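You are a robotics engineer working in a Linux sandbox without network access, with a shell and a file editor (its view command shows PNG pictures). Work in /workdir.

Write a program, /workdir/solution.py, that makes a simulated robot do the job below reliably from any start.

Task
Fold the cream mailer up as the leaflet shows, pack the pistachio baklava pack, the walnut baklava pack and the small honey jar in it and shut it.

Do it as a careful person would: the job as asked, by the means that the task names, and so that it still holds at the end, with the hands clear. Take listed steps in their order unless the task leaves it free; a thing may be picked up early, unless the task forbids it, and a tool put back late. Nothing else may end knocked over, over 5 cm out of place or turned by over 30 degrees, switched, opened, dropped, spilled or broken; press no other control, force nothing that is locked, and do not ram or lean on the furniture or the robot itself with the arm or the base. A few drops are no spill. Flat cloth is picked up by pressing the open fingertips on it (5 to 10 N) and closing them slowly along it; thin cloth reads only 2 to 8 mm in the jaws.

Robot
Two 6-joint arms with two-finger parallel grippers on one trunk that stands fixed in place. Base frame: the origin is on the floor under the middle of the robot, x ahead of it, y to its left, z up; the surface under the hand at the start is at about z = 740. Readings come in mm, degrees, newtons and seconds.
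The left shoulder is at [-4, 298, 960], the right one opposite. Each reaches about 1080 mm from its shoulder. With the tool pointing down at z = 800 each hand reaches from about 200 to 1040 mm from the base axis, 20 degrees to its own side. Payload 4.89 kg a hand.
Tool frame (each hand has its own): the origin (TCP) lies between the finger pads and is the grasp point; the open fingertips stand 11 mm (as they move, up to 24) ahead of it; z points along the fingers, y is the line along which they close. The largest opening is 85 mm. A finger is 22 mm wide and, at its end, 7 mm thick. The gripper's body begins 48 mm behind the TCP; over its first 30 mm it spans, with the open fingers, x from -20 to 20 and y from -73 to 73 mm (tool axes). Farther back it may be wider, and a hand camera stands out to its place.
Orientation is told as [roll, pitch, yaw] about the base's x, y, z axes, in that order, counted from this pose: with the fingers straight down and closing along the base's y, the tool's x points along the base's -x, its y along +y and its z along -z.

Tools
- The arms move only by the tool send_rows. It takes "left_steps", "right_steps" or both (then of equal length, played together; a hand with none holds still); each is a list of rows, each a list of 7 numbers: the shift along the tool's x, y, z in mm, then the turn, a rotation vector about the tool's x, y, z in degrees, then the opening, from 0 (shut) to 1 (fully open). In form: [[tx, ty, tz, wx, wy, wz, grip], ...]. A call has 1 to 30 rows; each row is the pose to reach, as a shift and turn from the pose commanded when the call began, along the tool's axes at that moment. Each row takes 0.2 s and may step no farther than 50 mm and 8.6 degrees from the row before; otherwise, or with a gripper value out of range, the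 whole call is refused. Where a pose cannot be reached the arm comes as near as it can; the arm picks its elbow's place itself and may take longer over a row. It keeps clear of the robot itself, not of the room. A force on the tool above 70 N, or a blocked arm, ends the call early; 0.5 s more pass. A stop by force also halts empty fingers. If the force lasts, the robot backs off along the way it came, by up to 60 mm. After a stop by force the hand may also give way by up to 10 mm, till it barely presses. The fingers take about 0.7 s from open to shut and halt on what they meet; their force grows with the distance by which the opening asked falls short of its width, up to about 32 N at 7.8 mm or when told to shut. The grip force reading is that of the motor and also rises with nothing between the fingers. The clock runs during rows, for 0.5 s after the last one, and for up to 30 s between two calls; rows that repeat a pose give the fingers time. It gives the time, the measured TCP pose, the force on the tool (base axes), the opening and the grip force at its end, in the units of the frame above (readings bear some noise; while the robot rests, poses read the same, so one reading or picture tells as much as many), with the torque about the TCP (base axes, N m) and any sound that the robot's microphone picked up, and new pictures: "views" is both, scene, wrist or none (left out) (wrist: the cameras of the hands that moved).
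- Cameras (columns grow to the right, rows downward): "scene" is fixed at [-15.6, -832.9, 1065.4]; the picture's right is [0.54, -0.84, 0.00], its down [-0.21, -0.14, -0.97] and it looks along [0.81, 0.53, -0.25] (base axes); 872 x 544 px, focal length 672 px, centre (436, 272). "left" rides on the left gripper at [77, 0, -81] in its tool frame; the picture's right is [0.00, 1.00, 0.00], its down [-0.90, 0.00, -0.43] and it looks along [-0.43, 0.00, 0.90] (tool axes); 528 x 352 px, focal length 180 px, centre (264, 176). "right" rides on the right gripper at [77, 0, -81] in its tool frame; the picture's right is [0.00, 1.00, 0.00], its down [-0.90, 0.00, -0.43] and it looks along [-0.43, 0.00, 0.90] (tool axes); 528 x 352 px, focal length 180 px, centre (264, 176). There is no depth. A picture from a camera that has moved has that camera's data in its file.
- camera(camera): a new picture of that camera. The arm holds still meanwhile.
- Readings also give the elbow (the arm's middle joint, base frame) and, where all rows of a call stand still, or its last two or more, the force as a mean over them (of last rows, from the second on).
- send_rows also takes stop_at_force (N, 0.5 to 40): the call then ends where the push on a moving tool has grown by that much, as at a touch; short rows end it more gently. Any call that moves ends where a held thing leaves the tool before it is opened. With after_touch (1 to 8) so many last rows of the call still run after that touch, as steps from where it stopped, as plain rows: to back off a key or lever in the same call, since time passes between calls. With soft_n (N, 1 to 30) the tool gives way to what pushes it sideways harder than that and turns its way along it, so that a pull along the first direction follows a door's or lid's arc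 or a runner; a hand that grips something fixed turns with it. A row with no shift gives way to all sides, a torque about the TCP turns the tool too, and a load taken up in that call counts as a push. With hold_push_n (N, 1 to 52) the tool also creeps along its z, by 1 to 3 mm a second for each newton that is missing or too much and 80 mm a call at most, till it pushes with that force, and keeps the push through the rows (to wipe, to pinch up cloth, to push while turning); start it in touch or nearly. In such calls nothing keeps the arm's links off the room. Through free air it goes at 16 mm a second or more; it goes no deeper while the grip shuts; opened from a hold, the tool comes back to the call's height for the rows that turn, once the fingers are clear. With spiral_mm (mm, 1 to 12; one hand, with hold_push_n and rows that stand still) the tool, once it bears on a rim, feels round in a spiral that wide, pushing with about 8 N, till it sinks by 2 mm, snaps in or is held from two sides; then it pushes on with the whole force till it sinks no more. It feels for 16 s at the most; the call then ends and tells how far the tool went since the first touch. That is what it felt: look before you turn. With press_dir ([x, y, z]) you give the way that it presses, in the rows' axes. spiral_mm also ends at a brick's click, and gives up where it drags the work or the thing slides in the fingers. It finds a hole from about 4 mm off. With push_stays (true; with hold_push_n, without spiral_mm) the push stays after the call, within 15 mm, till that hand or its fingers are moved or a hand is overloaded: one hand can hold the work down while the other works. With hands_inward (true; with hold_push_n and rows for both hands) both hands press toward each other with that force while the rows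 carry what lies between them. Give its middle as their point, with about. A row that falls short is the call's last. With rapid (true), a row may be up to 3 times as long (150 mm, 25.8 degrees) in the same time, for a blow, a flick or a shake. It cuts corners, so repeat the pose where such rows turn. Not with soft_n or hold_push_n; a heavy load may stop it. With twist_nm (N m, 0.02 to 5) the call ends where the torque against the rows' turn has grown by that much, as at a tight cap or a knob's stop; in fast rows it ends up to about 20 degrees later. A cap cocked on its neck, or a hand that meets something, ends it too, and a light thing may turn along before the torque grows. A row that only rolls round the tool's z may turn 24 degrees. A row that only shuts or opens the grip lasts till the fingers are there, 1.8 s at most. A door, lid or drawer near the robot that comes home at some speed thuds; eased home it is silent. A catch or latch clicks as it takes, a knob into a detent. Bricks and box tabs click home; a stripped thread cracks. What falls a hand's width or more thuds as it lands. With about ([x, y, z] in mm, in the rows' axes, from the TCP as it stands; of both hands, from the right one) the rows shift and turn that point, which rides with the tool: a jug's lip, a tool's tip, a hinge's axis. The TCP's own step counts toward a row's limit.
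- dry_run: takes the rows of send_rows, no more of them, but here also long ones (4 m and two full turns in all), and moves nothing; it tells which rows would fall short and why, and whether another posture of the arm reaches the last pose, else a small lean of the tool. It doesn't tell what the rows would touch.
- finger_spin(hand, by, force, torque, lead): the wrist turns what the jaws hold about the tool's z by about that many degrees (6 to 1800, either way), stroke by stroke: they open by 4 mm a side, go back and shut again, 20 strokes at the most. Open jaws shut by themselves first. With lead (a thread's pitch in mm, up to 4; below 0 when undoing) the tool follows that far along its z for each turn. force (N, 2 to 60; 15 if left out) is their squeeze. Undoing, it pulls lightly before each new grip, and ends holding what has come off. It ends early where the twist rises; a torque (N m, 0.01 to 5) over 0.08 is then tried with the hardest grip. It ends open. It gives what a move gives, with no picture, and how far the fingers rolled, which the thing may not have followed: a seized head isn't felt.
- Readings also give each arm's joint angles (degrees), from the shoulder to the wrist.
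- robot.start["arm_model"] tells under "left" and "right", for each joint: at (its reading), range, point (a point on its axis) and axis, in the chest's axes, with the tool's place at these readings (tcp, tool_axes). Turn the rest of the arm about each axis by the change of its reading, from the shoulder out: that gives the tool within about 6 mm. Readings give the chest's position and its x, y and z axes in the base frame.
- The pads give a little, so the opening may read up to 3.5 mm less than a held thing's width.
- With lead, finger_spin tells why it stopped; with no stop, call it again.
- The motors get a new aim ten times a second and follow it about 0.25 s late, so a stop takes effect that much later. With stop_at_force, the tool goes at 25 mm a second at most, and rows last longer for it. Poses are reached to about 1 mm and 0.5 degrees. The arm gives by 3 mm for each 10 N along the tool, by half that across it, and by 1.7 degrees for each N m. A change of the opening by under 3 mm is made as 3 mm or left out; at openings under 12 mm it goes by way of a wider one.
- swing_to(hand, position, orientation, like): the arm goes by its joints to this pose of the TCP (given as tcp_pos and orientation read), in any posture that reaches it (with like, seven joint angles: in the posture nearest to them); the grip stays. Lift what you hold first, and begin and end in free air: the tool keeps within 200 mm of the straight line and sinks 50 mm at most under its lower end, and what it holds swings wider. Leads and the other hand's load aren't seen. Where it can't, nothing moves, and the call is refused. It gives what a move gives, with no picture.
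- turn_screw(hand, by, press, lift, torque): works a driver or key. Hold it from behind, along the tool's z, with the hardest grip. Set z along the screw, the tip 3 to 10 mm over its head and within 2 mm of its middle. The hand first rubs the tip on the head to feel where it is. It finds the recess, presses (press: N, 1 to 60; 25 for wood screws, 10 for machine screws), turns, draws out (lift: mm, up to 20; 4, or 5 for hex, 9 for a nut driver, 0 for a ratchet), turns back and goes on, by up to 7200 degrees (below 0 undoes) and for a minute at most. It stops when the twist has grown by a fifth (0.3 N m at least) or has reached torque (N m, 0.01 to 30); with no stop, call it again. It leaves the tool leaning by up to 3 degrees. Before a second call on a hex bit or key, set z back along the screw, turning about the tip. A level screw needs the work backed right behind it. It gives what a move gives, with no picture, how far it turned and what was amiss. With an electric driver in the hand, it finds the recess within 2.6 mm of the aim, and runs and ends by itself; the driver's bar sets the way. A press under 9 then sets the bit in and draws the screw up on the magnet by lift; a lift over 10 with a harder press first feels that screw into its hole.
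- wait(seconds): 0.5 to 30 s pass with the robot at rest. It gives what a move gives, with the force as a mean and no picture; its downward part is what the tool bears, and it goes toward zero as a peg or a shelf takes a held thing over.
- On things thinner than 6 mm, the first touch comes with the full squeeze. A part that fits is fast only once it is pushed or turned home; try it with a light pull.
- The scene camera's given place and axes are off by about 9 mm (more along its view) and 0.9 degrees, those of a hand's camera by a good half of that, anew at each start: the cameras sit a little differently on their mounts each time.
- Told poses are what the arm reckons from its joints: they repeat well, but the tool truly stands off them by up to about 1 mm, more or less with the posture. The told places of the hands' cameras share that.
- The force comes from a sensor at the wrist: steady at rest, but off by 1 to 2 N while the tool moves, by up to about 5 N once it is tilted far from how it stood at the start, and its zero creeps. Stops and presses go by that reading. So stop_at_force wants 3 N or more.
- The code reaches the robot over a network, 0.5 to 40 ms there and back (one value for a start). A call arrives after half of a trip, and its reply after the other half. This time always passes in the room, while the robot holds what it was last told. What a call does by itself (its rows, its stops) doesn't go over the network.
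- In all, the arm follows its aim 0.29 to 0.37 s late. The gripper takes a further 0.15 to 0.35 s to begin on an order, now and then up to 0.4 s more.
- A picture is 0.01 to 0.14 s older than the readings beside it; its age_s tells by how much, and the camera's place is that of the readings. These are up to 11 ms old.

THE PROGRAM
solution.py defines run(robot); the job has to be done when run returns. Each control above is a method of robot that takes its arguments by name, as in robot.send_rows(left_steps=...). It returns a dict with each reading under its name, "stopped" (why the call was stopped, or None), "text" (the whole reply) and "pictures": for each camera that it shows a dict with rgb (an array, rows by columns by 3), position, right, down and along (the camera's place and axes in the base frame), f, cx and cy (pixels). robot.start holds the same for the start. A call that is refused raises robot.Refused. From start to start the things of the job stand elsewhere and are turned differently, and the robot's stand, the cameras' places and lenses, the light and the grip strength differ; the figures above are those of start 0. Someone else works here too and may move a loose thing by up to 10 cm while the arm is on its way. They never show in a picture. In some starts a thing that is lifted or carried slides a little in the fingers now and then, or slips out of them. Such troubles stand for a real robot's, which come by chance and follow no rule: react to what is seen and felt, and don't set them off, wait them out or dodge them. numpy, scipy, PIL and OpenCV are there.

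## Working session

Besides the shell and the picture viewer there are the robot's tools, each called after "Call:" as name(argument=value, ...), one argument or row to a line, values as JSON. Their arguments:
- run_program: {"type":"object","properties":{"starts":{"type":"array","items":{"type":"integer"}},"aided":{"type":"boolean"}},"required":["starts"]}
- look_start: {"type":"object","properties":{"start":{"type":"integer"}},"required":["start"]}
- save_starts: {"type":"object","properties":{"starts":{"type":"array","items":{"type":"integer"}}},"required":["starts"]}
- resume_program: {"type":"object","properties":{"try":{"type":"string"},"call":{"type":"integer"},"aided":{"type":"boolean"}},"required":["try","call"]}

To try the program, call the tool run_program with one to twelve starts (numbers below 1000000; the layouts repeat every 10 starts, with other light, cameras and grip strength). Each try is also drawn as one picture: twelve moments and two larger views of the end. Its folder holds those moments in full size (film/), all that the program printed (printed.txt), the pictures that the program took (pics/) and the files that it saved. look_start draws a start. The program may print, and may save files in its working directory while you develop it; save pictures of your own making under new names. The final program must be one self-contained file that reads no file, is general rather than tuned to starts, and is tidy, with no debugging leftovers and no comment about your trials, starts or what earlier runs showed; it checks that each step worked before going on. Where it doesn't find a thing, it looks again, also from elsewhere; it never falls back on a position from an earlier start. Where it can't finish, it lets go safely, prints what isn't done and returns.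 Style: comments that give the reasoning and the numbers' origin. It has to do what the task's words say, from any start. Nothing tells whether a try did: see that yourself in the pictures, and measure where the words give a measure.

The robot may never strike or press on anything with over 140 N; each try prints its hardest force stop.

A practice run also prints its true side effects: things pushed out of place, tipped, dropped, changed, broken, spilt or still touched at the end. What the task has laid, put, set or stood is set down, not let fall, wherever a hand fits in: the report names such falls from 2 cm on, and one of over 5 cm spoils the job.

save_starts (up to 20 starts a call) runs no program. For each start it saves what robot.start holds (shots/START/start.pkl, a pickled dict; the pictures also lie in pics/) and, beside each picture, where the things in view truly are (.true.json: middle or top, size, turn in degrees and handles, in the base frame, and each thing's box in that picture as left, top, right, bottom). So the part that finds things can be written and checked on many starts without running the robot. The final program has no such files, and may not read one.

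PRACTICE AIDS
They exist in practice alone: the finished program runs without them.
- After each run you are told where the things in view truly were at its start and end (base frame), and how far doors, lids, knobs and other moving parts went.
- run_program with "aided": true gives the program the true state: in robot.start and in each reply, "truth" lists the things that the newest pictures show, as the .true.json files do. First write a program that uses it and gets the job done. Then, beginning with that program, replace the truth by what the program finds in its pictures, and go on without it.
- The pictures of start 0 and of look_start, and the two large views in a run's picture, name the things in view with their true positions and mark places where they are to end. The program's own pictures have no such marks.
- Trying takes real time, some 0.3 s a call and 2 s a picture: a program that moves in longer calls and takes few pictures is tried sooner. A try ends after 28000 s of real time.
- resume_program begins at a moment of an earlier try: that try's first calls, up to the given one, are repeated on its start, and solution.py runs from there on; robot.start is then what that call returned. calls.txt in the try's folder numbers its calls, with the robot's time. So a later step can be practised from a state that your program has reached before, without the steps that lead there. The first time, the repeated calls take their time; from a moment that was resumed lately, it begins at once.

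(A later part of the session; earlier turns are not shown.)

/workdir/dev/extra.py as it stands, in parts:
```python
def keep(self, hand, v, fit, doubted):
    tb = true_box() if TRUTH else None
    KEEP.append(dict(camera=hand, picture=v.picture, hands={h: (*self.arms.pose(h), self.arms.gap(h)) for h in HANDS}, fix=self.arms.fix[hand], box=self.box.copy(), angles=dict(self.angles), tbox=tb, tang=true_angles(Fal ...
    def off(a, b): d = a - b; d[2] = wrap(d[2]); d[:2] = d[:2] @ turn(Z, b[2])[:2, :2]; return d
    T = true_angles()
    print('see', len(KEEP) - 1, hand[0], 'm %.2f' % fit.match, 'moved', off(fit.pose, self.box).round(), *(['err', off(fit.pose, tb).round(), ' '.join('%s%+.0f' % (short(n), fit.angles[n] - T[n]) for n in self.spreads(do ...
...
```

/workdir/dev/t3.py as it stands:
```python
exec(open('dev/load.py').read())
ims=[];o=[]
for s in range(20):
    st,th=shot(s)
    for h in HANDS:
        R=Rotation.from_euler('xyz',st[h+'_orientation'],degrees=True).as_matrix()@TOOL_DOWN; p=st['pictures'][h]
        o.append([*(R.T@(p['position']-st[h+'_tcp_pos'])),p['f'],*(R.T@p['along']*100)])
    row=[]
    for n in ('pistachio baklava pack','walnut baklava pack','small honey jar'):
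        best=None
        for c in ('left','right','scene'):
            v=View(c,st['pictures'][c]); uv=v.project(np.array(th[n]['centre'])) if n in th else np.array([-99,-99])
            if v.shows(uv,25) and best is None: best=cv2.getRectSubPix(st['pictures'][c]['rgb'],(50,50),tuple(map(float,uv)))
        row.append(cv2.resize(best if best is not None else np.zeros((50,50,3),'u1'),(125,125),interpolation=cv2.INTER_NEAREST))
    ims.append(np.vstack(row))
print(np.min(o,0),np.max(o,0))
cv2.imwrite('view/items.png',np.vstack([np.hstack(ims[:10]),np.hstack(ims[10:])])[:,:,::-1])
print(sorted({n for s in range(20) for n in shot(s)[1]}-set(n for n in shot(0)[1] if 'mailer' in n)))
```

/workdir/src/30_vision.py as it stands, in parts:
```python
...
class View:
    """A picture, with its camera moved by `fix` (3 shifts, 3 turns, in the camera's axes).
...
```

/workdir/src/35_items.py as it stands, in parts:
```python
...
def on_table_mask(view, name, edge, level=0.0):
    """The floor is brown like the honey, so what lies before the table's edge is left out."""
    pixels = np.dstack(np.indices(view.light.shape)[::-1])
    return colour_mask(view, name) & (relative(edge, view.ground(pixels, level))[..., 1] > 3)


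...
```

```bash
cd /workdir; cat src/40_arms.py src/70_run.py dev/extra.py dev/steps.sh; cat /tmp/t3.py
```

```text
# ---------------------------------------------------------------- moving

def blend(hand, start, end, stride, degrees=8.0):
    """Poses from `start` to `end`, `stride` mm and `degrees` apart at most.

    The finger direction and the last joint are blended, so that joint never meets its stop.
    """
    (p0, R0), (p1, R1) = start, end
    spins = spin_of(hand, p0, R0), spin_of(hand, p1, R1)
    change = turn_vector(R0.T @ R1)
    count = int(max(1, np.ceil(norm(p1 - p0) / stride), np.ceil(norm(change) / degrees)))
    while True:
        poses = []
        for u in np.arange(1, count + 1) / count:
            p = p0 + (p1 - p0) * u
            if norm(change) < 20 and abs(spins[1] - spins[0]) < 90:
                poses.append((p, R0 @ cv2.Rodrigues(np.radians(change) * u)[0]))
            else:
                along = unit(R0[:, 2] + (R1[:, 2] - R0[:, 2]) * u)
                poses.append((p, with_spin(hand, p, along, spins[0] + (spins[1] - spins[0]) * u)))
        turns = [norm(turn_vector(a[1].T @ b[1])) for a, b in zip([start] + poses, poses)]
        if max(turns) <= 8.3 or count > 200:        # a row may turn 8.6 degrees
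            return poses
        count += 1 + count // 8


def distance_to_hand(points, tcp, R, gap):
    """Least distance from the points to the hand."""
    local = (points - tcp) @ R
    local = local[np.linalg.norm(local - [0, 0, -100], axis=1) < 230]
    least = 80.0
    for middle, axes, half in gripper_parts(gap) if len(local) else ():
        beyond = np.maximum(abs((local - middle) @ axes) - half, 0)
        least = min(least, np.sqrt((beyond ** 2).sum(1).min()))
    return least


def hand_points(tcp, R, gap):
    """Points on the hand: the corners of its parts and the thirds of their long edges."""
    spots = np.vstack([BOX_CORNERS, BOX_CORNERS * [1, 1, 1 / 3]])
    return tcp + np.vstack([m + (spots * half) @ axes.T for m, axes, half in gripper_parts(gap)]) @ R.T


class Arms:
    """The robot's controls in terms of base-frame poses (TCP, axes) and openings in mm."""

    def __init__(self, robot):
        self.robot = robot
        self.readings = dict(robot.start)
        self.aim = {hand: self.pose(hand) for hand in HANDS}
        self.opening = {hand: min(self.gap(hand), 85.0) for hand in HANDS}
        self.load = {hand: None for hand in HANDS}      # points of what it carries, in tool axes
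        self.fix = {camera: np.zeros(6) for camera in (*HANDS, 'scene')}
        self.clicks = 0         # heard so far
        self.push = {}          # hand: the force with which it was last left pressing

    def take(self, reply):
        self.readings.update({k: v for k, v in reply.items() if v is not None})
        self.clicks += str(reply.get('heard')).count('click')
        return reply

    def pose(self, hand):
        tilt = Rotation.from_euler('xyz', self.readings[hand + '_orientation'], degrees=True)
        return np.array(self.readings[hand + '_tcp_pos'], float), tilt.as_matrix() @ TOOL_DOWN

    def gap(self, hand):
        return float(self.readings[hand + '_finger_gap'])

    def force(self, hand):
        return np.array(self.readings[hand + '_ft_force'], float)

    def grips(self, hand):
        """Whether something keeps the fingers from closing as far as they were told."""
        return self.gap(hand) > self.opening[hand] + 2

    def has_lost(self, hand):
        return self.load[hand] is not None and not self.grips(hand)

    def view(self, camera, picture=None):
        if picture is None:
            picture = self.take(self.robot.camera(camera=camera))['pictures'][camera]
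        hands = {hand: (*self.pose(hand), self.gap(hand)) for hand in HANDS}
        return View(camera, picture, hands, self.fix[camera])

    def steps(self, hand, way, stride):
        """Rows (TCP, axes, opening) through poses (TCP, axes[, opening]), `stride` mm apart."""
        steps, here, opening = [], self.aim[hand], self.opening[hand]
        for tcp, R, *asked in way:
            part = blend(hand, here, (tcp, R), stride)
            openings = np.linspace(opening, asked[0] if asked else opening, len(part) + 1)[1:]
            steps += [(*pose, g) for pose, g in zip(part, openings)]
            here, opening = (tcp, R), openings[-1]
        return steps

    def play(self, steps, **options):
        """Send equally many rows for one hand or both, in as few calls as there may be."""
        done, total, jolts = 0, len(next(iter(steps.values()))), 0
        while done < total:
            # A turn vector is only clear below 180 degrees, so a long turn takes two calls.
            end = next((i for i in range(done, total) if i - done == 30 or any(
                norm(turn_vector(self.aim[hand][1].T @ steps[hand][i][1])) > 160 for hand in steps)), total)
            for hand in steps:
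                p0, R0 = self.aim[hand]
                options[hand + '_steps'] = [
                    np.r_[R0.T @ (p - p0), turn_vector(R0.T @ R), np.clip(g / 85, 0, 1)].tolist()
                    for p, R, g in steps[hand][done:end]]
            reply = self.take(self.robot.send_rows(**options))
            stopped = reply['stopped']
            if stopped:
                row = re.search(r'stopped in row (\d+)', reply['text'])
                end = min(end, done + int(row.group(1))) if row else end
            for hand in steps:
                *aim, self.opening[hand] = steps[hand][end - 1]
                self.aim[hand] = self.pose(hand) if stopped or 'hold_push_n' in options else tuple(aim)
            done = total if stopped else end
            # Card that snaps can jolt the hand that holds it down past the robot's force limit.
            jolted = [hand for hand in self.push if hand not in steps and jolts < 2
                      and re.search(f'{hand} hand.*its limit', reply['text'])]
            for hand in jolted:
                jolts += 1
                self.aim[hand] = self.pose(hand)
                self.press(hand, self.push[hand], 9)
            # Card that slides out from between the fingers passes for a lost load. Either way, go on.
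            if jolted or 'left the tool' in str(stopped) and not any(map(self.has_lost, steps)):
                steps = {hand: self.steps(hand, rows[end - 1:end], 12) + rows[end:] for hand, rows in steps.items()}
                done, total = 0, min(map(len, steps.values()))
        return reply

    def move(self, hand, way, stride=20.0, rest=0, **options):
        """Go through poses, then stay for `rest` rows."""
        steps = self.steps(hand, way, stride)
        last = steps[-1] if steps else (*self.aim[hand], self.opening[hand])
        return self.play({hand: steps + [last] * rest}, **options)

    def fly(self, hand, way, stride=45.0, rest=1):
        """Move through free air, where the pose reached is the best reckoning of the aim."""
        reply = self.move(hand, way, stride, rest)
        self.aim[hand] = self.pose(hand)
        return reply

    def wait(self, seconds):
        self.take(self.robot.wait(seconds=seconds))

    def grip(self, hand, opening):
        return self.move(hand, [(*self.aim[hand], opening)])

    def shift(self, hand, by, stride=20.0):
        tcp, R = self.aim[hand]
        return self.fly(hand, [(tcp + by, R)], stride)

    def press(self, hand, newtons, rows=7):
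        """From just above the work, press down and keep pressing while the other hand moves."""
        self.push[hand] = newtons
        down = (self.aim[hand][1].T @ -Z).tolist()
        return self.move(hand, [], rest=rows, hold_push_n=newtons, press_dir=down, push_stays=True)


def run(robot):
    """Do the job's steps in order. Whatever stops them, the hands let go and back away."""
    job = Job(robot)
    steps = [('finding the mailer and the things', job.survey),
             ('choosing where to work', job.choose_places),
             ('making room', job.put_things_ready),
             ('folding the mailer up', job.fold_up),
             *((f'packing the {name}', partial(job.pack, name)) for name in THINGS),
             ('shutting the lid', job.shut)]
    try:
        while steps:
            steps[0][1]()
            steps.pop(0)
        print('Done: the mailer is folded, packed and shut.')
    except Exception as trouble:
        print(f'Not done: {", ".join(text for text, _ in steps)}; {trouble}.')
    for hand in sorted(HANDS, key=lambda hand: job.arms.load[hand] is None):
        try:
            job.clear_hand(hand)
        except (Trouble, robot.Refused) as trouble:
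            print(f'The {hand} hand is not parked: {trouble}.')
def keep(self, hand, v, fit, doubted):
    tb = true_box() if TRUTH else None
    KEEP.append(dict(camera=hand, picture=v.picture, hands={h: (*self.arms.pose(h), self.arms.gap(h)) for h in HANDS}, fix=self.arms.fix[hand], box=self.box.copy(), angles=dict(self.angles), tbox=tb, tang=true_angles(False), seen=list(true_angles()), edge=self.edge, things={n: TRUTH.get(n) for n in THINGS}, doubted=doubted, spreads=self.spreads(doubted), fit=tuple(fit)))
    def off(a, b): d = a - b; d[2] = wrap(d[2]); d[:2] = d[:2] @ turn(Z, b[2])[:2, :2]; return d
    T = true_angles()
    print('see', len(KEEP) - 1, hand[0], 'm %.2f' % fit.match, 'moved', off(fit.pose, self.box).round(), *(['err', off(fit.pose, tb).round(), ' '.join('%s%+.0f' % (short(n), fit.angles[n] - T[n]) for n in self.spreads(doubted) if n in T and abs(fit.angles[n] - T[n]) > 5), '|', changed()] if TRUTH else [' '.join('%s=%.0f' % (short(n), fit.angles[n]) for n in self.spreads(doubted) if abs(fit.angles[n] - self.angles[n]) > 3)]))
Job.keep = keep
Job.mark = mark
def grab(self, hand, v, **more):
    KEEP.append(dict(camera=hand, picture=v.picture, hands={h: (*self.arms.pose(h), self.arms.gap(h)) for h in HANDS}, fix=self.arms.fix[hand], box=self.box.copy(), edge=self.edge, side=self.side, angles=dict(self.angles), tbox=true_box() if TRUTH else None, things={n: TRUTH.get(n) for n in THINGS}, **more))
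def held(self, hand, name, tcp, R):
    if not self.arms.grips(hand): return print('  lost', name)
    v = self.arms.view(hand); load = self.arms.load[hand]; grab(self, hand, v, held=name, load=load)
    if name in SEEN:
        p, Q = self.arms.pose(hand); mid = (load.min(0) + load.max(0)) / 2; t = TRUTH[name]
        print('  held', len(KEEP) - 1, 'off (tool)', (np.array(t['centre']) - p) @ Q - mid, 'tilt', t.get('tilt'))
Job.held = held
def inside(self, name, v, seen):
    grab(self, HAND_OF[self.side], v, inside=name)
    t = TRUTH.get(name)
    print('  inside', len(KEEP) - 1, name[:4], None if seen is None else ('%.2f' % seen[1], relative(self.box, on_table(seen[0], 0 * Z))[:2]), 'true', relative(true_box(), t['centre']) if t else '')
Job.inside = inside
def slow_roll(j, side, box=None, every=3):
    if box: j.box = np.array(box)
    h = HAND_OF[side]; a = j.arms; a.opening[h] = 85
    rows = a.steps(h, [(*j.in_base(side, *p[:2]), p[2]) for p in SIDE_LIFT + SIDE_OVER + SIDE_DOWN + SIDE_PINCH], 8)
    for i in [24] + list(range(24 + every, len(rows) + every, every)):
        part = rows[:i] if i == 24 else rows[i - every:i]
        a.play({h: part}); a.view(h); p, R, g = part[-1]
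        j.note('row %d tip %s want %.0f gap %.1f' % (i, relative(j.box, p + tip_ahead(g) * R[:, 2]) - [side * g / 2, 0, 0], g, a.gap(h)), h)
def show(j):
    for c in ('left','right','scene'): j.arms.view(c)
    print('TRUE', true_box(), ' '.join('%s=%.1f' % (short(k), a) for k, a in true_angles(False).items()))
def rest_of_roll(j, side=1):
    h = HAND_OF[side]; p, R = j.arms.pose(h)
    print('gap', j.arms.gap(h), 'tcp in true box', relative(true_box(), p), 'nominal', SIDE_PINCH[-1][0], 'yaw', turn_vector(R @ j.in_base(side, *SIDE_PINCH[-1][:2], true_box())[1].T))
    tcp, R, gap = jaws(75, 30, 8, 13, 20)
    j.work(side, [(tcp, R)], gap, rest=2); j.note('opened'); show(j)
    above = STRIP_PRESS[0] + 10 * Z, STRIP_PRESS[1]
    j.work(side, [(tcp - 85 * R[:, 2], R, gap)], stride=20); show(j)
    j.work(side, [above, STRIP_PRESS], stride=20); show(j)
    j.arms.press(h, 24, 11); j.note('pressed'); show(j); print('tip', relative(true_box(), j.arms.pose(h)[0]), STRIP_PRESS[0])
    j.leave(side, [0, 0, 40]); show(j)
def rock(j, side, dx, dy, n, N=24):
    h = HAND_OF[side]; tcp, R = j.arms.aim[h]; B = turn(Z, j.box[2])
    way = [(tcp + B @ [dx * s, dy * s, 0], R) for s in (1, 1, -1, -1) * n + (0,)]
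    j.arms.move(h, way, rest=3, hold_push_n=N, press_dir=(R.T @ -Z).tolist(), push_stays=True)
    j.note('rocked %s %s' % (dx, dy)); show(j); print(relative(true_box(), j.arms.pose(h)[0]))
def chain(j, tag, side=1):
    j.arms.view('scene'); j.arms.view(HAND_OF[-side]); j.arms.view(HAND_OF[side]); T = true_angles(False); o, t, i = (T[n, side] for n in ('outer', 'top', 'inner')); r = np.radians(np.cumsum([o, t, i])); L = np.array([60.9, 6.9, 59])
    print(tag, 'o %.1f t %.1f i %.1f back %.1f foot x %.2f z %.2f' % (o, t, i, T['back'], 93.3 + L @ np.cos(r), 1.5 + L @ np.sin(r)), 'F', j.arms.force(HAND_OF[side]) @ turn(Z, j.box[2]), 'gap %.1f' % j.arms.gap(HAND_OF[side]), relative(j.box, j.arms.pose(HAND_OF[side])[0]))
def repinch(j, side=1, drags=(2, 4, 6)):
    h = HAND_OF[side]; j.leave(side, [0, 0, 20]); chain(j, 'left')
    tcp, R, gap = jaws(75, 30, 8, 13, 20)
    j.work(side, [(tcp - 85 * R[:, 2], R, gap)], stride=20, rest=2); j.work(side, [(tcp, R, gap)], stride=10); chain(j, 'astride')
    j.work(side, SIDE_PINCH, stride=3, rest=4); chain(j, 'pinched')
    for d in drags:
        j.work(side, [jaws(89, 0, 8, 13 - d, 20)], rest=2); chain(j, 'drag %d' % d)
    j.work(side, [jaws(75, 30, 8, 13 - d, 20)], rest=2); chain(j, 'opened')
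    above = STRIP_PRESS[0] + 10 * Z, STRIP_PRESS[1]
    j.work(side, [(tcp - 85 * R[:, 2], R, gap), above, STRIP_PRESS], stride=20); chain(j, 'over')
    j.arms.press(h, 24, 11); chain(j, 'pressed'); j.leave(side, [0, 0, 40]); chain(j, 'end')
def wall_help(j, side=1):
    chain(j, 'start'); j.release(); chain(j, 'released')
    way = [pushing(BACK_KEYS, 'back', a) for a in (58, 70, 80, 84, 88, 92, 96)]
    j.approach(-side, way[0], [90, 30, 60])
    j.work(-side, way[:2])
    for p in way[2:]:
        j.work(-side, [p], rest=2); chain(j, 'wall')
def repinch2(j, side=1, z=20, drags=(6, 10, 14, 18, 22), dx=0):
    h = HAND_OF[side]; j.leave(side, [0, 0, 20])
    tcp, R, gap = jaws(75, 30, 8, z, 20)
    j.work(side, [(tcp - 85 * R[:, 2], R, gap)], stride=20, rest=2); j.work(side, [(tcp, R, gap)], stride=10); chain(j, 'astride')
    j.work(side, [jaws(80 + dx, 14, 8, z, 20), jaws(90 + dx, 0, 8, z, 20)], stride=3, rest=4); chain(j, 'pinched')
    for d in drags:
        j.work(side, [jaws(90 + dx, 0, 8, z - d, 20)], stride=2, rest=2); chain(j, 'drag %d' % d)
def deaf(j):
    seat = j.seat_tabs
    def quiet(side):
        c = j.arms.clicks; seat(side); j.arms.clicks = c
    j.seat_tabs = quiet
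def tell(j):
    j.arms.view('scene'); print('TRUE', true_box(), ' '.join('%s=%.1f' % (short(k), a) for k, a in true_angles(False).items()), [(n[:4], relative(true_box(), TRUTH[n]['centre']), wrap(TRUTH[n]['yaw'] - true_box()[2] - 90, 180)) for n in THINGS if n in TRUTH])
def after_drag(j, side=-1):
    h = HAND_OF[side]; a = j.arms
    def st(tag): chain(j, '%s t=%.1f' % (tag, a.readings['t']), side); print('    true tcp', relative(true_box(), a.pose(h)[0]), 'box err', apart(true_box(), j.box))
    print(a.robot.start['text'])
    st('dragged'); print(a.grip(h, ASTRIDE_SIDE[2])['text']); st('opened')
    j.work(side, [OVER_SIDE, (STRIP_PRESS[0] + 10 * Z, STRIP_PRESS[1]), STRIP_PRESS], stride=20); st('over')
    print(a.press(h, 24, 11)['text']); st('pressed'); j.leave(side, [0, 0, 40]); st('left')
def slow_right(j, side, name):
    a = j.arms; h = HAND_OF[side]; way = [pushing(WALL_KEYS[name], name, x) for x in (58, 70, 80, 88, 95)]
    away = [90, 30, 60] if name == 'back' else [0, -15, 50]
    j.approach(side, way[0], away); j.note('approached')
    rows = a.steps(h, [(*j.in_base(side, *p), 0) for p in way], 12); print(len(rows), 'rows')
    for r in rows:
        a.play({h: [r]}); j.note('  row %s holder %s' % (relative(j.box, r[0]), relative(j.box, a.pose(OTHER[h])[0])))
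def slow_saw(j):
    side, arms = j.side, j.arms
    j.box = j.folding_place.copy(); j.see_blank('left'); print('box', j.box, 'true', true_box(), 'edge', [j.edge_y(x) - EDGE_Y for x in (-150, 150)])
    edge, under = j.edge_y(), pushing(BACK_KEYS, 'back', 42)
    tilts = np.arange(0, 38, 4)
    j.approach(side, under, [110, 10, 40]); j.note('appr R', 'right')
    j.approach(-side, see_saw(edge, 0), [0, -10, 25], 85); j.note('appr L', 'right')
    for part in (tilts[:2], tilts[2:4], tilts[4:6], tilts[6:8], tilts[8:]):
        r = j.work(-side, [see_saw(edge, tilt) for tilt in part], 85, 6, rest=1); j.note('tilt %d' % part[-1], 'right'); h = HAND_OF[-side]; print('   err', arms.pose(h)[0] - arms.aim[h][0], turn_vector(arms.pose(h)[1] @ arms.aim[h][1].T), arms.readings[h + '_joint angles'], 'spare', spare_reach(h, *arms.aim[h]), 't', r['t'])
    j.arms.wait(1); j.note('waited', 'right')
    j.work(side, [(under[0] + [70, 10, 5], under[1])], rest=1); j.note('near', 'right')
    j.work(side, [(under[0] + [35, 5, 2.5], under[1])], rest=1); j.note('half', 'right')
    j.work(side, [under], rest=1); j.note('under', 'right')
    j.work(-side, [see_saw(edge, tilt - 6) for tilt in tilts[::-1]], 85, 6); j.note('back', 'right')
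def drop(j, **when):
    """open the fingers once, where the load first comes within so many mm of its goal (level distance)"""
    fly = j.arms.fly; a = j.arms
    def dropping(hand, way, stride=45.0, rest=1):
        key = j.carried and j.carried[0]
        if a.load[hand] is None or key not in when: return fly(hand, way, stride, rest)
        far = when.pop(key); steps = a.steps(hand, way, 8); k = next(i for i, s in enumerate(steps) if norm((s[0] - steps[-1][0])[:2]) <= far)
        a.play({hand: steps[2:k + 1:3] + steps[k:k + 1] * 2}); g = a.opening[hand]; p, R = a.aim[hand]
        print('  DROP', j.carried, relative(j.box, p), 'height', (p + a.load[hand] @ R.T)[:, 2].min() - TABLE)
        a.move(hand, [(p, R, 60)], rest=2); r = a.move(hand, [(p, R, g)], rest=3); a.aim[hand] = a.pose(hand)
        a.view(hand); a.view('scene'); t = TRUTH[j.carried]; print('  LIES', relative(j.box, t['centre']), t.get('tilt'), wrap(t['yaw'] - j.box[2]))
        return r
    a.fly = dropping
def deeper(j, by):
    global holding
    old = holding
    def holding(name, pose, tilt, level=0.0): return old(name, pose, tilt, level - by)
START="survey choose_places put_things_ready"
FOLD="fold_up"
PACK="j.pack(PISTACHIO) j.pack(WALNUT) j.pack(JAR)"
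ALL="$START $FOLD $PACK shut"
exec(open('/workdir/dev/load.py').read())
np.set_printoptions(precision=2)
for run in ('088_start54','089_start59'):
    K=[k for k in pickle.load(open(f'/workdir/runs/{run}/keep.pkl','rb')) if 'inside' in k][-2:]
    V=[View(k['camera'],k['picture'],k['hands'],k['fix']) for k in K]; k=K[0]; t=time.time()
    r=fit_tumbled(V,k['inside'],k['edge']); print(r is not None,k['things'][k['inside']],time.time()-t)
```

```bash
cd /workdir; cat src/45_moves.py | sed -n 1,206p
```

```text
# ---------------------------------------------------------------- the folds, as hand poses
# All are given for the right hand in the box frame and mirrored for the left. The finger and
# camera directions come from a search for the widest clearance between the hand's boxes and
# the card, within both arms' reach.
#
# A crease springs back by 0.455 of its bend plus 4 degrees (measured by bending and letting
# go), so a wall has to be bent to about 150 degrees to stay upright.

EDGE_Y = -32.0      # the table's edge under the blank: the front wall and a strip hang over it


def on_panel(angles, name, x, y):
    """A point of a panel's outer face (as placed in the flat blank), and the way into the card."""
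    R, t = placed(angles)[name]
    return R @ [x, y, 0] + t, R[:, 2]


def pushing(keys, name, angle, angles=None):
    """Hand pose that holds a panel at `angle`; keys: (angle, x, y, fingers, camera)."""
    (x, y), R = between(keys, angle)
    return fingertip_on(*on_panel({**(angles or {}), name: angle}, name, x, y), R), R


def pressing(x, y, R, gap=0.0, height=0.0):
    """Hand pose with the fingertips on the lying card at (x, y), or `height` above it."""
    return fingertip_on(np.array([x, y, CARD + height]), -Z, R, gap), R


def from_front(lean):
    return axes_from(leaning(Y, lean), -Y)


# A side wall only rolls in between walls that stand at 83 to 91.5 degrees: the ears of a wall
# that leans out jam its top, and a wall that leans in catches its inner layer. These are the
# angles to which the hands go for that; hand and wall give by 9 (front) and 13 (back) of them.
OVERBEND = {'back': 163, 'front': 158}

# The hand slips under the wing like a spatula and works in toward the back wall itself.
BACK_KEYS = [(42, 77, 128, -0.86, -0.25, -0.45, -0.25, -0.52, 0.82),
             (60, 77, 113, -0.87, -0.29, -0.40, -0.03, -0.73, 0.68),
             (90, 76, 106, -0.81, -0.29, -0.51, 0.05, -0.90, 0.43),
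             (120, 55, 106, -0.69, -0.33, -0.65, 0.32, -0.94, 0.14),
             (150, 40, 106, -0.60, -0.31, -0.74, 0.54, -0.83, -0.10)]
FRONT_HAND = from_front(47)
FRONT_KEYS = [(angle, -14, y, *FRONT_HAND[:, 2], *FRONT_HAND[:, 0]) for angle, y in ((30, -107), (90, -101))]
FRONT_HOLD = pressing(46, 16, axes_from((-0.48, 0.16, -0.86), (0.22, -0.93, -0.29)))
FLOOR_HOLD = pressing(24, 9, axes_from((-0.38, 0.17, -0.91), (0.75, -0.51, -0.41)))
WALL_KEYS = {'back': BACK_KEYS, 'front': [(a, 55, -103, -0.2, 0.25, -0.95, 0, -1, 0) for a in (0, 1)]}

# The fingertips circle an ear's crease: (angle, radius, height, fingers, camera). They stay low,
# as a push high up tips the wall until the ear digs into the floor. The ear leads by 17 degrees.
# An overbent wall leaves its ears bent back by up to 33 degrees, so the finger starts behind that.
EAR_KEYS = {'back ear': [(-50, 76, 26, -0.50, 0.53, -0.68, 0.3, -0.6, -0.7),
                         (-39, 57, 22, -0.52, 0.50, -0.68, 0.3, -0.65, -0.7),
                         (-25, 54, 21, -0.55, 0.48, -0.68, 0.3, -0.7, -0.7),
                         (30, 49, 18, -0.48, 0.37, -0.79, 0.3, -0.8, -0.6),
                         (90, 42, 14, -0.30, 0.28, -0.91, 0.5, -0.8, -0.4),
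                         (148, 42, 15, -0.35, 0.33, -0.88, 0.4, -0.8, -0.4)],
            'front ear': [(-62, 46, 22, -0.12, 0.15, -0.98, 0, -1, 0),
                          (0, 42, 16, -0.15, 0.15, -0.98, 0, -1, 0),
                          (90, 42, 14, -0.28, 0.08, -0.96, 0, -1, 0),
                          (148, 42, 14, -0.36, -0.06, -0.93, 0, -1, 0)]}


def round_ear(name, angle):
    (radius, height), R = between(EAR_KEYS[name], angle)
    tips = ([EAR_X, WALL_Y, height] + turn(Z, -angle) @ X * radius) * [1, 1 if name == 'back ear' else -1, 1]
    return tips - tip_ahead(0) * R[:, 2], R


def see_saw(edge_y, tilt):
    """Open fingers astride the table's edge: one tips the blank up, the other lays it down again.

    The overbent lid later meets this hand and is bent back a little, which makes room.
    """
    tcp, R = pressing(0, -2, turn(Z, 30) @ from_front(58), 85, 0.5)
    return edge_y * Y + turn(X, tilt) @ tcp, turn(X, tilt) @ R


def jaws(inner_x, gap, y, z, lean, yaw=0):
    """Pose and opening with the tip of the inner pad, the one toward the box, at (inner_x, y, z)."""
    R = turn(Z, yaw) @ from_front(lean)
    return np.array([inner_x, y, z]) + turn(Z, yaw) @ X * gap / 2 - tip_ahead(gap) * R[:, 2], R, gap


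# One finger lifts the side from under its overhang and bends the top fold over; the other then
# comes down outside the wall and keeps it upright while the jaws shut on both layers.
SIDE_LIFT = [jaws(*row) for row in (
    (152, 85, -49, -32, 50, -22), (152, 85, -49, -8, 50, -22), (151, 85, -49, 6, 50, -22),
    (144, 85, -49, 21, 50, -22), (133, 85, -48, 32, 50, -18), (120, 85, -46, 40, 50, -10), (108, 85, -45, 45, 48))]
SIDE_OVER = [jaws(*row) for row in (
    (108, 85, -41, 75, 43), (106, 85, -35, 110, 36), (91, 85, -32, 114, 33), (77, 85, -28, 111, 30),
    (59, 85, -20, 95, 26), (48, 78, -10, 76, 22), (45, 66, -2, 62, 20))]
SIDE_DOWN = [jaws(*row) for row in (
    (45, 54, 4, 52, 20), (47, 49, 8, 42, 20), (52, 44, 8, 30, 20), (60, 36, 8, 20, 20), (67, 29, 8, 13, 20))]
SIDE_PINCH = [jaws(80, 14, 8, 13, 20), jaws(89, 0, 8, 13, 20)]
ASTRIDE_SIDE = jaws(75, 30, 8, 13, 20)
OVER_SIDE = ASTRIDE_SIDE[0] - 85 * ASTRIDE_SIDE[1][:, 2], *ASTRIDE_SIDE[1:]
STRIP_X = 90        # the middle of a rolled wall
STRIP_PRESS = pressing(STRIP_X - 1.5, 0, from_front(20), 0, 64)

WALL_GRIP = jaws(77, 26, -8, 44, 20)


# ---------------------------------------------------------------- packing and shutting, as hand poses

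UPRIGHT = {'back': 90, 'front': 90, 'lid': -10,
           **{(name, s): 90 for name in ('front ear', 'back ear', 'outer', 'top', 'inner') for s in (1, -1)}}
WIDTH = {PISTACHIO: 44, WALNUT: 44, JAR: 42}
# The knuckles fit between the side walls only near the middle. So each pack is set down there
# and pushed aside, which leaves the jar a place and the wings 6 mm: (x set down, x pushed to).
PACK_PLACES = {PISTACHIO: (-18, -52), WALNUT: (18, -7)}
# Midway between the second pack and the wing; toward the front, so that the knuckles clear the lid.
JAR_X, JAR_Y = 47, -10


def holding(name, pose, tilt, level=0.0):
    """Base-frame hand pose round a thing; the fingers close along the pose's x and lean toward its y.

    The grip is high on the thing, so that the fingers' links stay above the box's walls.
    """
    R = turn(Z, pose[2]) @ from_front(tilt)
    tips = on_table(pose, [0, 7 * np.sin(np.radians(tilt)), level + (19 if name == JAR else 13)])
    return tips - tip_ahead(WIDTH[name]) * R[:, 2], R


def nudging(x):
    """Fingers a little apart, flat against the side of a pack whose middle is at x."""
    R = axes_from(leaning(Y, 8), X)
    return np.array([x + 22 + 11, -1, 15]) - tip_ahead(14) * R[:, 2], R, 14


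def backstop(point, push, along, camera):
    """Shut fingertips against a wall, to keep the light box from sliding when pushed."""
    R = axes_from(along, camera)
    return fingertip_on(np.array(point), push, R), R


BACK_STOP = backstop([0, WALL_Y + CARD / 2, 45], -Y, (-0.4, -0.22, -0.89), (0.75, 0.65, 0))


def on_wing(wing, lid):
    """Jaws on a wing's upper corner, leaning 15 degrees away from the lid so as to clear the tuck."""
    F, t = placed({'back': 90, 'lid': lid, ('wing', 1): wing})['wing', 1]
    R = F @ axes_from(turn(Z, -15) @ -Y, X)
    return F @ [WING_X + 26, LID_Y + 73, CARD / 2] + t - tip_ahead(0) * R[:, 2], R


# (wing, lid): the wings' roots pass between the side walls once the lid is at 22 degrees.
WING_PATH = [(25, 14), (70, 12), (96, 14), (95, 30), (93, 52)]


def astride_wing(wing, lid):
    """Jaws round the wing where it stands, but already turned as they will grip it: that saves reach."""
    (tcp, R), turned = on_wing(wing, lid), on_wing(*WING_PATH[0])[1]
    return tcp + tip_ahead(0) * (R[:, 2] - turned[:, 2]), turned


def from_aside(lean):
    """As from the front, but also pointing inward, which suits the far arm's reach."""
    return turn(X, lean) @ turn(Y, 18) @ from_front(0)


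def rear_edge_at(point, lean):
    R = from_aside(lean)
    return point - R @ [-11, 0, tip_ahead(0)], R


def on_tuck(lid, tuck, lean, out):
    """The fingertips' rear edge on a spot of the tuck, `out` mm from its crease."""
    return rear_edge_at(on_panel({'back': 90, 'lid': lid, 'tuck': tuck}, 'tuck', 0, TUCK_Y + out)[0], lean)


# A push on the stiff tuck's face only shuts the lid, so the tuck is first bent over the front wall.
TUCK_OVER_WALL = [on_tuck(87, tuck, 10, 42) for tuck in (*range(-24, 69, 6), 50, 35, 20, 0, -25)]
# (lid, tuck): the tuck's edge clears the front wall while the lid is short of 59 degrees.
TUCK_PATH = [(42, 36), (43, 64), (53, 92), (55, 119), (71, 114)]


def tuck_toggle(angles):
    """The fingers' side pushes the tuck's edge toward the lid's hinge, and comes back.

    As in a toggle, that raises the lid and bends the tuck to 119 degrees. The fingertips' places
    are (y, z); they start 16 mm or more below that edge and pass over the front wall.
    """
    low = on_panel({'back': 90, 'lid': 69, **angles}, 'tuck', 0, 282)[0][2] - 16
    places = [(y, min(z, low)) for y, z in ((-112, 78), (-99, 78), (-87, 62))]
    places += [(-76, 58), (-64, 68), (-34, 69), (-60, 82), (-80, 96), (-95, 100)]
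    return [rear_edge_at(np.array([0, y, z]), 3) for y, z in places]


def on_lid(lid, out=95, lean=22, x=20):
    R = from_aside(lean)
    return fingertip_on(*on_panel({'back': 90, 'lid': lid}, 'lid', x, LID_Y + out), R), R


LID_HOLD = on_lid(88, 45, -8, 25)


def finely(path, step):
    """A table of angles with rows put in, so that none changes by more than `step` at a time."""
    path = np.array(path, float)
    return np.vstack([path[:1]] + [np.linspace(a, b, int(np.ceil(abs(b - a).max() / step)) + 1)[1:]
                                   for a, b in zip(path, path[1:])])
```

```bash
cd /workdir; cat src/10_geom.py; cat dev/mk.py dev/load.py; ls dev
```

```text
"""Fold the cream mailer, pack two baklava packs and a honey jar in it, and shut it.

1. Survey: find the flat blank, true the hand cameras up on its known outline, and find the
   table's edge and the three things.
2. Choose where both arms reach the work, and move those things that would be in the way.
3. Slide the blank's front over the table's edge, where a finger gets under the card. Then follow
   the leaflet while one hand holds the floor down: back and front wall, ears, side walls.
4. Pack the things in the order given, looking at each just before it is gripped.
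5. Bend the wings and the tuck in and press the lid home.

Every step is checked, by fitting a model of the creased card to a picture or by the fingers'
opening and the tabs' clicks, and is done again if it has failed. Units are mm, degrees and N.
"""
import re
from collections import namedtuple
from functools import partial
from itertools import product

import cv2
import numpy as np
from scipy.optimize import least_squares
from scipy.spatial import cKDTree
from scipy.spatial.transform import Rotation

# ---------------------------------------------------------------- geometry (mm, degrees)

X, Y, Z = np.eye(3)
TABLE = 740.0
HANDS = ('left', 'right')
OTHER = {'left': 'right', 'right': 'left'}
HAND_OF = {-1: 'left', 1: 'right'}      # each hand works on its own side of the box
TOOL_DOWN = np.diag([-1.0, 1.0, -1.0])  # tool axes at orientation [0, 0, 0]


class Trouble(Exception):
    """A step cannot be finished."""


def first(items):
    return items[0]


def last(items):
    return items[-1]


def norm(v):
    return float(np.linalg.norm(v))


def apart(a, b):
    """Shift and turn from one pose (x, y, yaw) on the table to another."""
    return np.r_[b[:2] - a[:2], wrap(b[2] - a[2])]


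def unit(v):
    return np.asarray(v, float) / norm(v)


def wrap(angle, period=360):
    return (angle + period / 2) % period - period / 2


def turn(axis, angle):
    return cv2.Rodrigues(unit(axis) * np.radians(angle))[0]


def turn_vector(R):
    return Rotation.from_matrix(R).as_rotvec(degrees=True)


def axes_from(along, camera):
    """Tool axes with the fingers pointing `along` and the camera's side toward `camera`."""
    z = unit(along)
    x = unit(np.asarray(camera, float) - z * (z @ camera))
    return np.column_stack([x, np.cross(z, x), z])


def leaning(direction, angle):
    """Finger direction that is `angle` off straight down, toward a level direction."""
    a = np.radians(angle)
    return unit([direction[0], direction[1], 0]) * np.sin(a) - Z * np.cos(a)


def on_table(pose, points):
    """Base-frame place of points given relative to a pose (x, y, yaw) on the table."""
    return np.asarray(points, float) @ turn(Z, pose[2]).T + [pose[0], pose[1], TABLE]


def relative(pose, points):
    return (np.asarray(points, float) - [pose[0], pose[1], TABLE]) @ turn(Z, pose[2])


def swung(pose, pivot, angle):
    """A pose on the table, turned about an upright line through `pivot`."""
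    return np.r_[(pivot + turn(Z, angle) @ (on_table(pose, np.zeros(3)) - pivot))[:2], pose[2] + angle]


def along_outline(corners, spacing):
    """Points along a closed counter-clockwise outline, and their outward normals."""
    points, normals = [], []
    for a, b in zip(corners, np.roll(corners, -1, axis=0)):
        n = max(1, round(norm(b - a) / spacing))
        d = unit(b - a)
        points += [a + (b - a) * (i + 0.5) / n for i in range(n)]
        normals += [(d[1], -d[0])] * n
    return np.array(points), np.array(normals)


def depth_in(corners, points):
    """How far plane points lie inside a convex counter-clockwise outline (below 0: outside)."""
    sides = np.roll(corners, -1, axis=0) - corners
    inward = sides[:, ::-1] * [-1, 1] / np.linalg.norm(sides, axis=1, keepdims=True)
    return (points[..., :2] @ inward.T - (corners * inward).sum(1)).min(-1)


# ---------------------------------------------------------------- the arms
# Lengths from the arm model: upper arm 425, forearm 392, then offsets of 134 and 100,
# and 242 from the last wrist joint to the TCP.

SHOULDER = {'left': np.array([60.0, 420, 960]), 'right': np.array([60.0, -420, 960])}
WRIST_SIDE = {'left': -134.0, 'right': 134.0}
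FULL_STRETCH = 425.0 + 392.0
ARM_RADIUS = 60.0       # with the joints' caps


def wrist_link(hand, tcp, along):
    """Direction of the 100 mm wrist link, and the forearm's end as seen from the shoulder."""
    wrist = tcp - 242 * along - SHOULDER[hand]
    side = WRIST_SIDE[hand]
    swing = np.arctan2(wrist[1], wrist[0]) - np.arcsin(side / max(140, norm(wrist[:2])))
    across = np.array([-np.sin(swing), np.cos(swing), 0])
    link = unit(np.cross(along, across))
    return link, wrist - side * across - 100 * link


def stretch(hand, tcp, R):
    return norm(wrist_link(hand, tcp, R[:, 2])[1])


def wrist_bend(link, end):
    """Angle of the joint between the forearm and the wrist link, from -30 up; it stops at 273."""
    span, out = np.clip(norm(end), 100, FULL_STRETCH), norm(end[:2])
    forearm = np.arctan2(out, end[2]) + np.arccos((392 ** 2 + span ** 2 - 425 ** 2) / (2 * 392 * span))
    return (np.degrees(forearm - np.arctan2(link[:2] @ end[:2], link[2] * out)) + 120) % 360 - 30


def spare_reach(hand, tcp, R):
    """How far the arm is from fully stretched, its wrist from the column under the shoulder, and
    (fourfold) the wrist joint from its stop and the hand from the forearm.

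    The limits are those of the robot's dry_run: the wrist meets that column within 175 mm, a little
    sooner lower down, and a sharply bent hand meets the forearm some 60 mm from its middle line.
    """
    link, end = wrist_link(hand, tcp, R[:, 2])
    spare = min(FULL_STRETCH - 3 - norm(end), norm([*end[:2], max(end[2], 0)]) - 175 + 0.1 * min(end[2], 0),
                4 * (273 - wrist_bend(link, end)))
    if (SHOULDER[hand] + end - tcp) @ R[:, 2] > -170:
        spare = min(spare, 4 * (distance_to_hand(arm_points(hand, tcp, R)[9:13], tcp, R, 85) - 60))
    return spare


def arm_points(hand, tcp, R):
    """Points on the middle line of the wrist's links and the forearm, with the elbow up."""
    link, end = wrist_link(hand, tcp, R[:, 2])
    span = min(norm(end), FULL_STRETCH)
    toward = (425 ** 2 - 392 ** 2 + span ** 2) / (2 * span)
    up = unit(Z - unit(end) * unit(end)[2])
    elbow = unit(end) * toward + up * np.sqrt(max(425 ** 2 - toward ** 2, 0))
    wrist = tcp - 242 * R[:, 2]
    joints = [wrist - 15 * R[:, 2], wrist - 100 * link, SHOULDER[hand] + end, SHOULDER[hand] + elbow]
    return np.vstack([np.linspace(a, b, n) for a, b, n in zip(joints, joints[1:], (4, 5, 12))])


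def spin_of(hand, tcp, R):
    """Angle of the last joint: 0 with the camera toward the arm, stops at 175 either way."""
    back = -wrist_link(hand, tcp, R[:, 2])[0]
    return np.degrees(np.arctan2(np.cross(back, R[:, 0]) @ R[:, 2], back @ R[:, 0]))


def with_spin(hand, tcp, along, spin):
    return axes_from(along, turn(along, spin) @ -wrist_link(hand, tcp, along)[0])


def tip_ahead(gap):
    """Fingertips ahead of the TCP: 11 when open, 24 when shut, on links 57.5 long."""
    return np.sqrt(57.5 ** 2 - (gap / 2 - 5.5) ** 2) - 33.1


CAMERA_MOUNT = np.array([77.0, 0, -81])
BOX_CORNERS = np.array([(x, y, z) for x in (-1, 1) for y in (-1, 1) for z in (-1, 1)], float)


def gripper_parts(gap):
    """The hand as boxes (middle, axes, half sizes) in the tool frame, from its silhouette."""
    def block(x0, x1, half_y, z0, z1):
        return (np.array([x0 + x1, 0, z0 + z1]) / 2, np.eye(3),
                np.array([(x1 - x0) / 2, half_y, (z1 - z0) / 2]))

    def bar(a, b, half_x, half_y):
        a, b = np.r_[0, a], np.r_[0, b]
        return (a + b) / 2, axes_from(b - a, X), np.array([half_x, half_y, norm(b - a) / 2])

    parts = []
    y, tip = gap / 2, tip_ahead(gap)
    knuckle_y, knuckle_z = 57 + 5.5 * np.sqrt(gap / 85), -65 - 24.5 * gap / 85
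    for s in (1, -1):
        parts += [bar((s * (y + 4), tip), (s * (y + 4), tip - 38), 11, 4),              # pad
                  bar((s * (y + 10), tip - 6), (s * (y + 10), tip - 45), 9, 3.5),        # its back
                  bar((s * (y + 3), tip - 43), (s * (y + 30), tip - 53), 13, 6.5),       # links
                  bar((s * (y + 25.5), tip - 51), (s * (knuckle_y + 2), knuckle_z - 4), 13, 6),
                  bar((s * (y + 7.5), tip - 41), (s * 13, -80), 18.5, 6),
                  bar((s * (knuckle_y + 4), knuckle_z), (s * 30, -84), 13, 8)]
    tilted = turn(Y, -25)
    return parts + [block(-14, 14, 25, -65, -48), block(-15, 15, 42, -100, -62),        # palm
                    block(-36, 36, 36, -250, -100), block(-53, -29, 15, -121, -79),     # wrist, plug
                    (np.array([52.0, 0, -112]), tilted, np.array([22.0, 8, 6])),        # camera's arm
                    (np.array([80.0, 0, -96]), tilted, np.array([14.0, 15, 14]))]       # camera
"""mk.py [run:mark] step... -> solution.py (dev build); prints the call to resume from"""
import sys,glob,re
a=sys.argv[1:]; S='None'
if re.match(r'\d+_start\d+:',a[0]):
    run,tag=a.pop(0).split(':',1); L=[l.split('|') for l in open(f'/workdir/runs/{run}/marks.txt') if tag in l.split('|')[0]][-1]; S=L[2].strip()
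    c=[l.split() for l in open(f'/workdir/runs/{run}/calls.txt') if 'wait' in l]; print('resume',run,'call',min(c,key=lambda w:abs(float(w[1])-float(L[1])))[0])
src=''.join(open(f).read() for f in sorted(glob.glob('/workdir/src/*.py')))
out=src+open('/workdir/dev/hooks.py').read()+open('/workdir/dev/extra.py').read()+'\nRESUME = %s\nSTEPS = %r\n'%(S.replace('np.float64',''),[s if '(' in s else 'j.%s()'%s for s in a])
compile(out,'solution.py','exec'); open('/workdir/solution.py','w').write(out)
import glob,pickle,json,sys,time
exec(''.join(open(f).read() for f in sorted(glob.glob('/workdir/src/*.py'))))
np.set_printoptions(precision=1,suppress=True,linewidth=170)
def shot(s):
    th={}
    for f in glob.glob(f'/workdir/shots/{s}/pics/*.true.json'):
        for t in json.load(open(f))['things']: th[t['name']]=t
    return pickle.load(open(f'/workdir/shots/{s}/start.pkl','rb')),th
def tp(t): return np.array([*t['centre'][:2],t['yaw']])
def dp(a,b): d=np.array(a,float)-b; d[2]=wrap(d[2]); return d
def hands_of(st): return {h:(np.array(st[h+'_tcp_pos']),Rotation.from_euler('xyz',st[h+'_orientation'],degrees=True).as_matrix()@TOOL_DOWN,st[h+'_finger_gap']) for h in HANDS}
from PIL import Image
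def run_state(run): return eval(open(f'/workdir/runs/{run}/marks.txt').readlines()[-1].split('|')[2])
def run_view(f,fix=None,gap=85):
    d=json.load(open(f.replace('.png','.json'))); cam=f.split('_')[-1][:-4]
    d=d.get('camera',d) if not 'position' in d else d
    pic={k:np.array(d[k],float) for k in ('position','right','down','along')}; pic.update({k:d[k] for k in ('f','cx','cy')}); pic['rgb']=np.array(Image.open(f).convert('RGB'))
    hands={}
    if cam!='scene':
        a=np.radians(25.6); x=-np.cos(a)*pic['down']-np.sin(a)*pic['along']; R=axes_from(-np.sin(a)*pic['down']+np.cos(a)*pic['along'],x); hands[cam]=(pic['position']-R@CAMERA_MOUNT,R,gap)
    return View(cam,pic,hands,np.zeros(6) if fix is None else np.array(fix[cam]))
b1.py
b2.py
cal1.pkl
cal1.py
crop.py
e1.py
e2.py
e3.py
e4.py
e5.py
e6.py
e7.py
ed.py
extra.py
fake_mark.py
final.py
hooks.py
j1.py
j2.py
keeps.py
lib.py
load.py
mk.py
o1.py
o2.py
o3.py
o4.py
o5.py
o6.py
o7.py
o8.py
o9.py
opt.py
rect.py
rect2.py
sheet.py
sil.py
sim.py
steps.sh
t1.py
t10.py
t11.py
t12.py
t13.py
t14.py
t15.py
t16.py
t17.py
t18.py
t19.py
t2.py
t20.py
t21.py
t22.py
t23.py
t24.py
t25.py
t26.py
t27.py
t28.py
t29.py
t3.py
t4.py
t5.py
t6.py
t7.py
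t8.py
t9.py
tab.py
tmp_extra.py
v1.py
v2.py
v3.py
```

```bash
cd /workdir; cat > /tmp/t4.py <<'E'
exec(open('/workdir/dev/load.py').read())
ims=[]
for run in ('088_start54','089_start59'):
    K=[k for k in pickle.load(open(f'/workdir/runs/{run}/keep.pkl','rb')) if 'inside' in k][-2:]
    row=[]
    for k in K:
        v=View(k['camera'],k['picture'],k['hands'],k['fix']); m=on_table_mask(v,k['inside'],k['edge'])
        im=np.array(k['picture']['rgb']).astype(np.uint8).copy(); im2=im.copy(); im2[m]=(255,0,255)
        row+=[im,im2]
    ims.append(np.hstack(row))
Image.fromarray(np.vstack([np.vstack(np.hsplit(i,2)) for i in ims])).save('/tmp/a.png')
E
python3 /tmp/t4.py; cat dev/hooks.py; tail -25 runs/089_start59/log.txt
```

```text
# ======== dev hooks
import pickle
np.set_printoptions(precision=1, suppress=True, linewidth=200)
_print = print
def print(*a, **k):
    with open('log.txt', 'a') as f: _print(*a, **k, file=f)
    if str(a[0]).startswith(('TROUBLE', 'Traceback', 'Not done', 'Done')): _print(*a, **k)
TRUTH = {}; SEEN = set(); KEEP = []
_take = Arms.take
def take(self, reply):
    if reply.get('truth'):
        SEEN.clear()
        for t in reply['truth']: TRUTH[t['name']] = t; SEEN.add(t['name'])
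    extra = [l for l in reply.get('text', '').split('\n') if l and not l.startswith(('left', 'right', 't:', 'chest', 'stops so', 'age', 'pict', 'taken'))]
    if extra and 'push' not in ' '.join(extra)[:60]: print('   !', ' / '.join(extra)[:230])
    return _take(self, reply)
Arms.take = take
def key_of(n):
    w = n[13:].split(); s = {'left': -1, 'right': 1}.get(w[0])
    if s: return {'front ear': 'front ear', 'back ear': 'back ear', 'outer wall': 'outer', 'wall top': 'top', 'inner wall': 'inner', 'lid wing': 'wing'}[' '.join(w[1:])], s
    return w[0]
def short(k): return k if isinstance(k, str) else ''.join(w[0] for w in k[0].split()) + 'LR'[k[1] > 0]
def true_angles(seen=True): return {key_of(n): t['now'] for n, t in TRUTH.items() if 'now' in t and (n in SEEN or not seen)}
def true_box():
    m = TRUTH['cream mailer']; return np.array([*m['centre'][:2], m['yaw']], float)
LAST = {}
def changed():
    c = {k: a for k, a in true_angles().items() if abs(a - LAST.get(k, 0)) > 0.9}; LAST.update(c)
    return ' '.join('%s=%.0f' % (short(k), a) for k, a in c.items())
def note(self, tag, cam='scene'):
    cam = cam if TRUTH else None
    F = {h: (self.arms.force(h) @ turn(Z, self.box[2])).round(1).tolist() for h in HANDS}
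    if cam: self.arms.view(cam)
    if not TRUTH: return print(tag, F)
    d = true_box() - self.box; d[2] = wrap(d[2]); d[:2] = d[:2] @ turn(Z, self.box[2])[:2, :2]
    print(tag, 'L', *F['left'], 'R', *F['right'], '|', d.round() + 0 if 'cream mailer' in SEEN else '?', TRUTH['cream mailer'].get('tilt') or '', changed())
Job.note = note
def state(job): return repr({'box': job.box.round(2).tolist(), 'angles': job.angles, 'edge': job.edge.round(2).tolist(), 'side': job.side, 'home': {h: [v.round(3).tolist() for v in p] for h, p in job.home.items()}, 'things': {n: p.round(1).tolist() for n, p in job.things.items()}, 'fix': {h: f.round(2).tolist() for h, f in job.arms.fix.items()}, 'places': [(job.box if p is None else p).round(2).tolist() for p in (job.folding_place, job.packing_place)], 'holder': job.holder, 'contents': {n: p.round(1).tolist() for n, p in job.contents.items() if p is not None}, 'opening': {h: float(g) for h, g in job.arms.opening.items()}})
def mark(job, tag):
    print('==', tag, job.arms.readings['t'])
    job.arms.take(job.arms.robot.wait(seconds=.5)); open('marks.txt', 'a').write('%s|%.1f|%s\n' % (tag, job.arms.readings['t'], state(job)))
def restore(job, S):
    job.box = np.array(S['box']); job.angles = S['angles']; job.edge = np.array(S['edge']); job.side = S['side']
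    if 'home' in S: job.home = {h: tuple(map(np.array, p)) for h, p in S['home'].items()}
    job.things = {n: np.array(p) for n, p in S['things'].items()}; job.arms.fix = {h: np.array(f) for h, f in S['fix'].items()}; job.arms.opening = S['opening']
    job.holder = S.get('holder'); job.contents = {n: np.array(p) for n, p in S.get('contents', {}).items()}
    if 'places' in S: job.folding_place, job.packing_place = map(np.array, S['places'])
def run(robot):
    job = Job(robot)
    if RESUME: restore(job, RESUME)
    for step in STEPS:
        try: exec(step, globals(), {'j': job})
        except Trouble as e: print('TROUBLE', step, e); break
        except Exception: import traceback; print(traceback.format_exc()); break
        mark(job, step)
    for hand in HANDS if 'shut' in STEPS[-1] else ():
        try: job.clear_hand(hand)
        except Exception: import traceback; print(traceback.format_exc())
    if KEEP: pickle.dump(KEEP, open('keep.pkl', 'wb'))
see 25 l m 0.56 moved [3. 0. 0.] err [ 1. -1.  0.]  | 
  inside 26 waln ('0.96', array([2.7, 3.6])) true [ 4.  1. 17.]
== j.pack(WALNUT) 642.0
  pick small honey jar left 68.20095121853421 [ 0.  0. -1.]
  seen (array([681.3, -69.9,   0. ]), np.float64(0.7388582827459951)) [ 0.3 -0.3  0. ]
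  gap 35.2 0.0
  pick small honey jar left 67.31793243385226 [ 0.  0. -1.]
  seen (array([ 688.8, -141.2,    0. ]), np.float64(0.7047421715823099)) [ 0.5 -1.4  0. ]
  gap 41.5 20.4
   ! stopped in row 16 (left hand): the held thing left the tool; the commanded pose is now the measured one
  lost small honey jar
  down [-22.3 -64.5  79.8] [-0.7  0.4 -0.2]
see 27 l m 0.56 moved [-0. -0.  0.] err [ 1. -1.  0.]  | 
  inside 28 smal None true [28. -5. 52.]
see 29 l m 0.53 moved [-0. -0. -0.] err [ 1. -1. -0.]  | 
  inside 30 smal None true [28. -5. 52.]
  pick small honey jar left 32.934453130424345 [ 0.2 -0.1 -1. ]
  pick small honey jar left 24.173017127902188 [ 0.2 -0.1 -1. ]
  pick small honey jar left 33.49990707985732 [ 0.2 -0.1 -1. ]
  pick small honey jar left 32.16155030771237 [ 0.2 -0.1 -1. ]
  pick small honey jar left 29.48626180384671 [ 0.2 -0.1 -1. ]
  pick small honey jar left 32.562728423511274 [ 0.2 -0.1 -1. ]
  pick small honey jar left 32.23766148009137 [ 0.2 -0.1 -1. ]
  pick small honey jar left 32.53198854156838 [ 0.2 -0.1 -1. ]
TROUBLE j.pack(JAR) the small honey jar cannot be picked up
```

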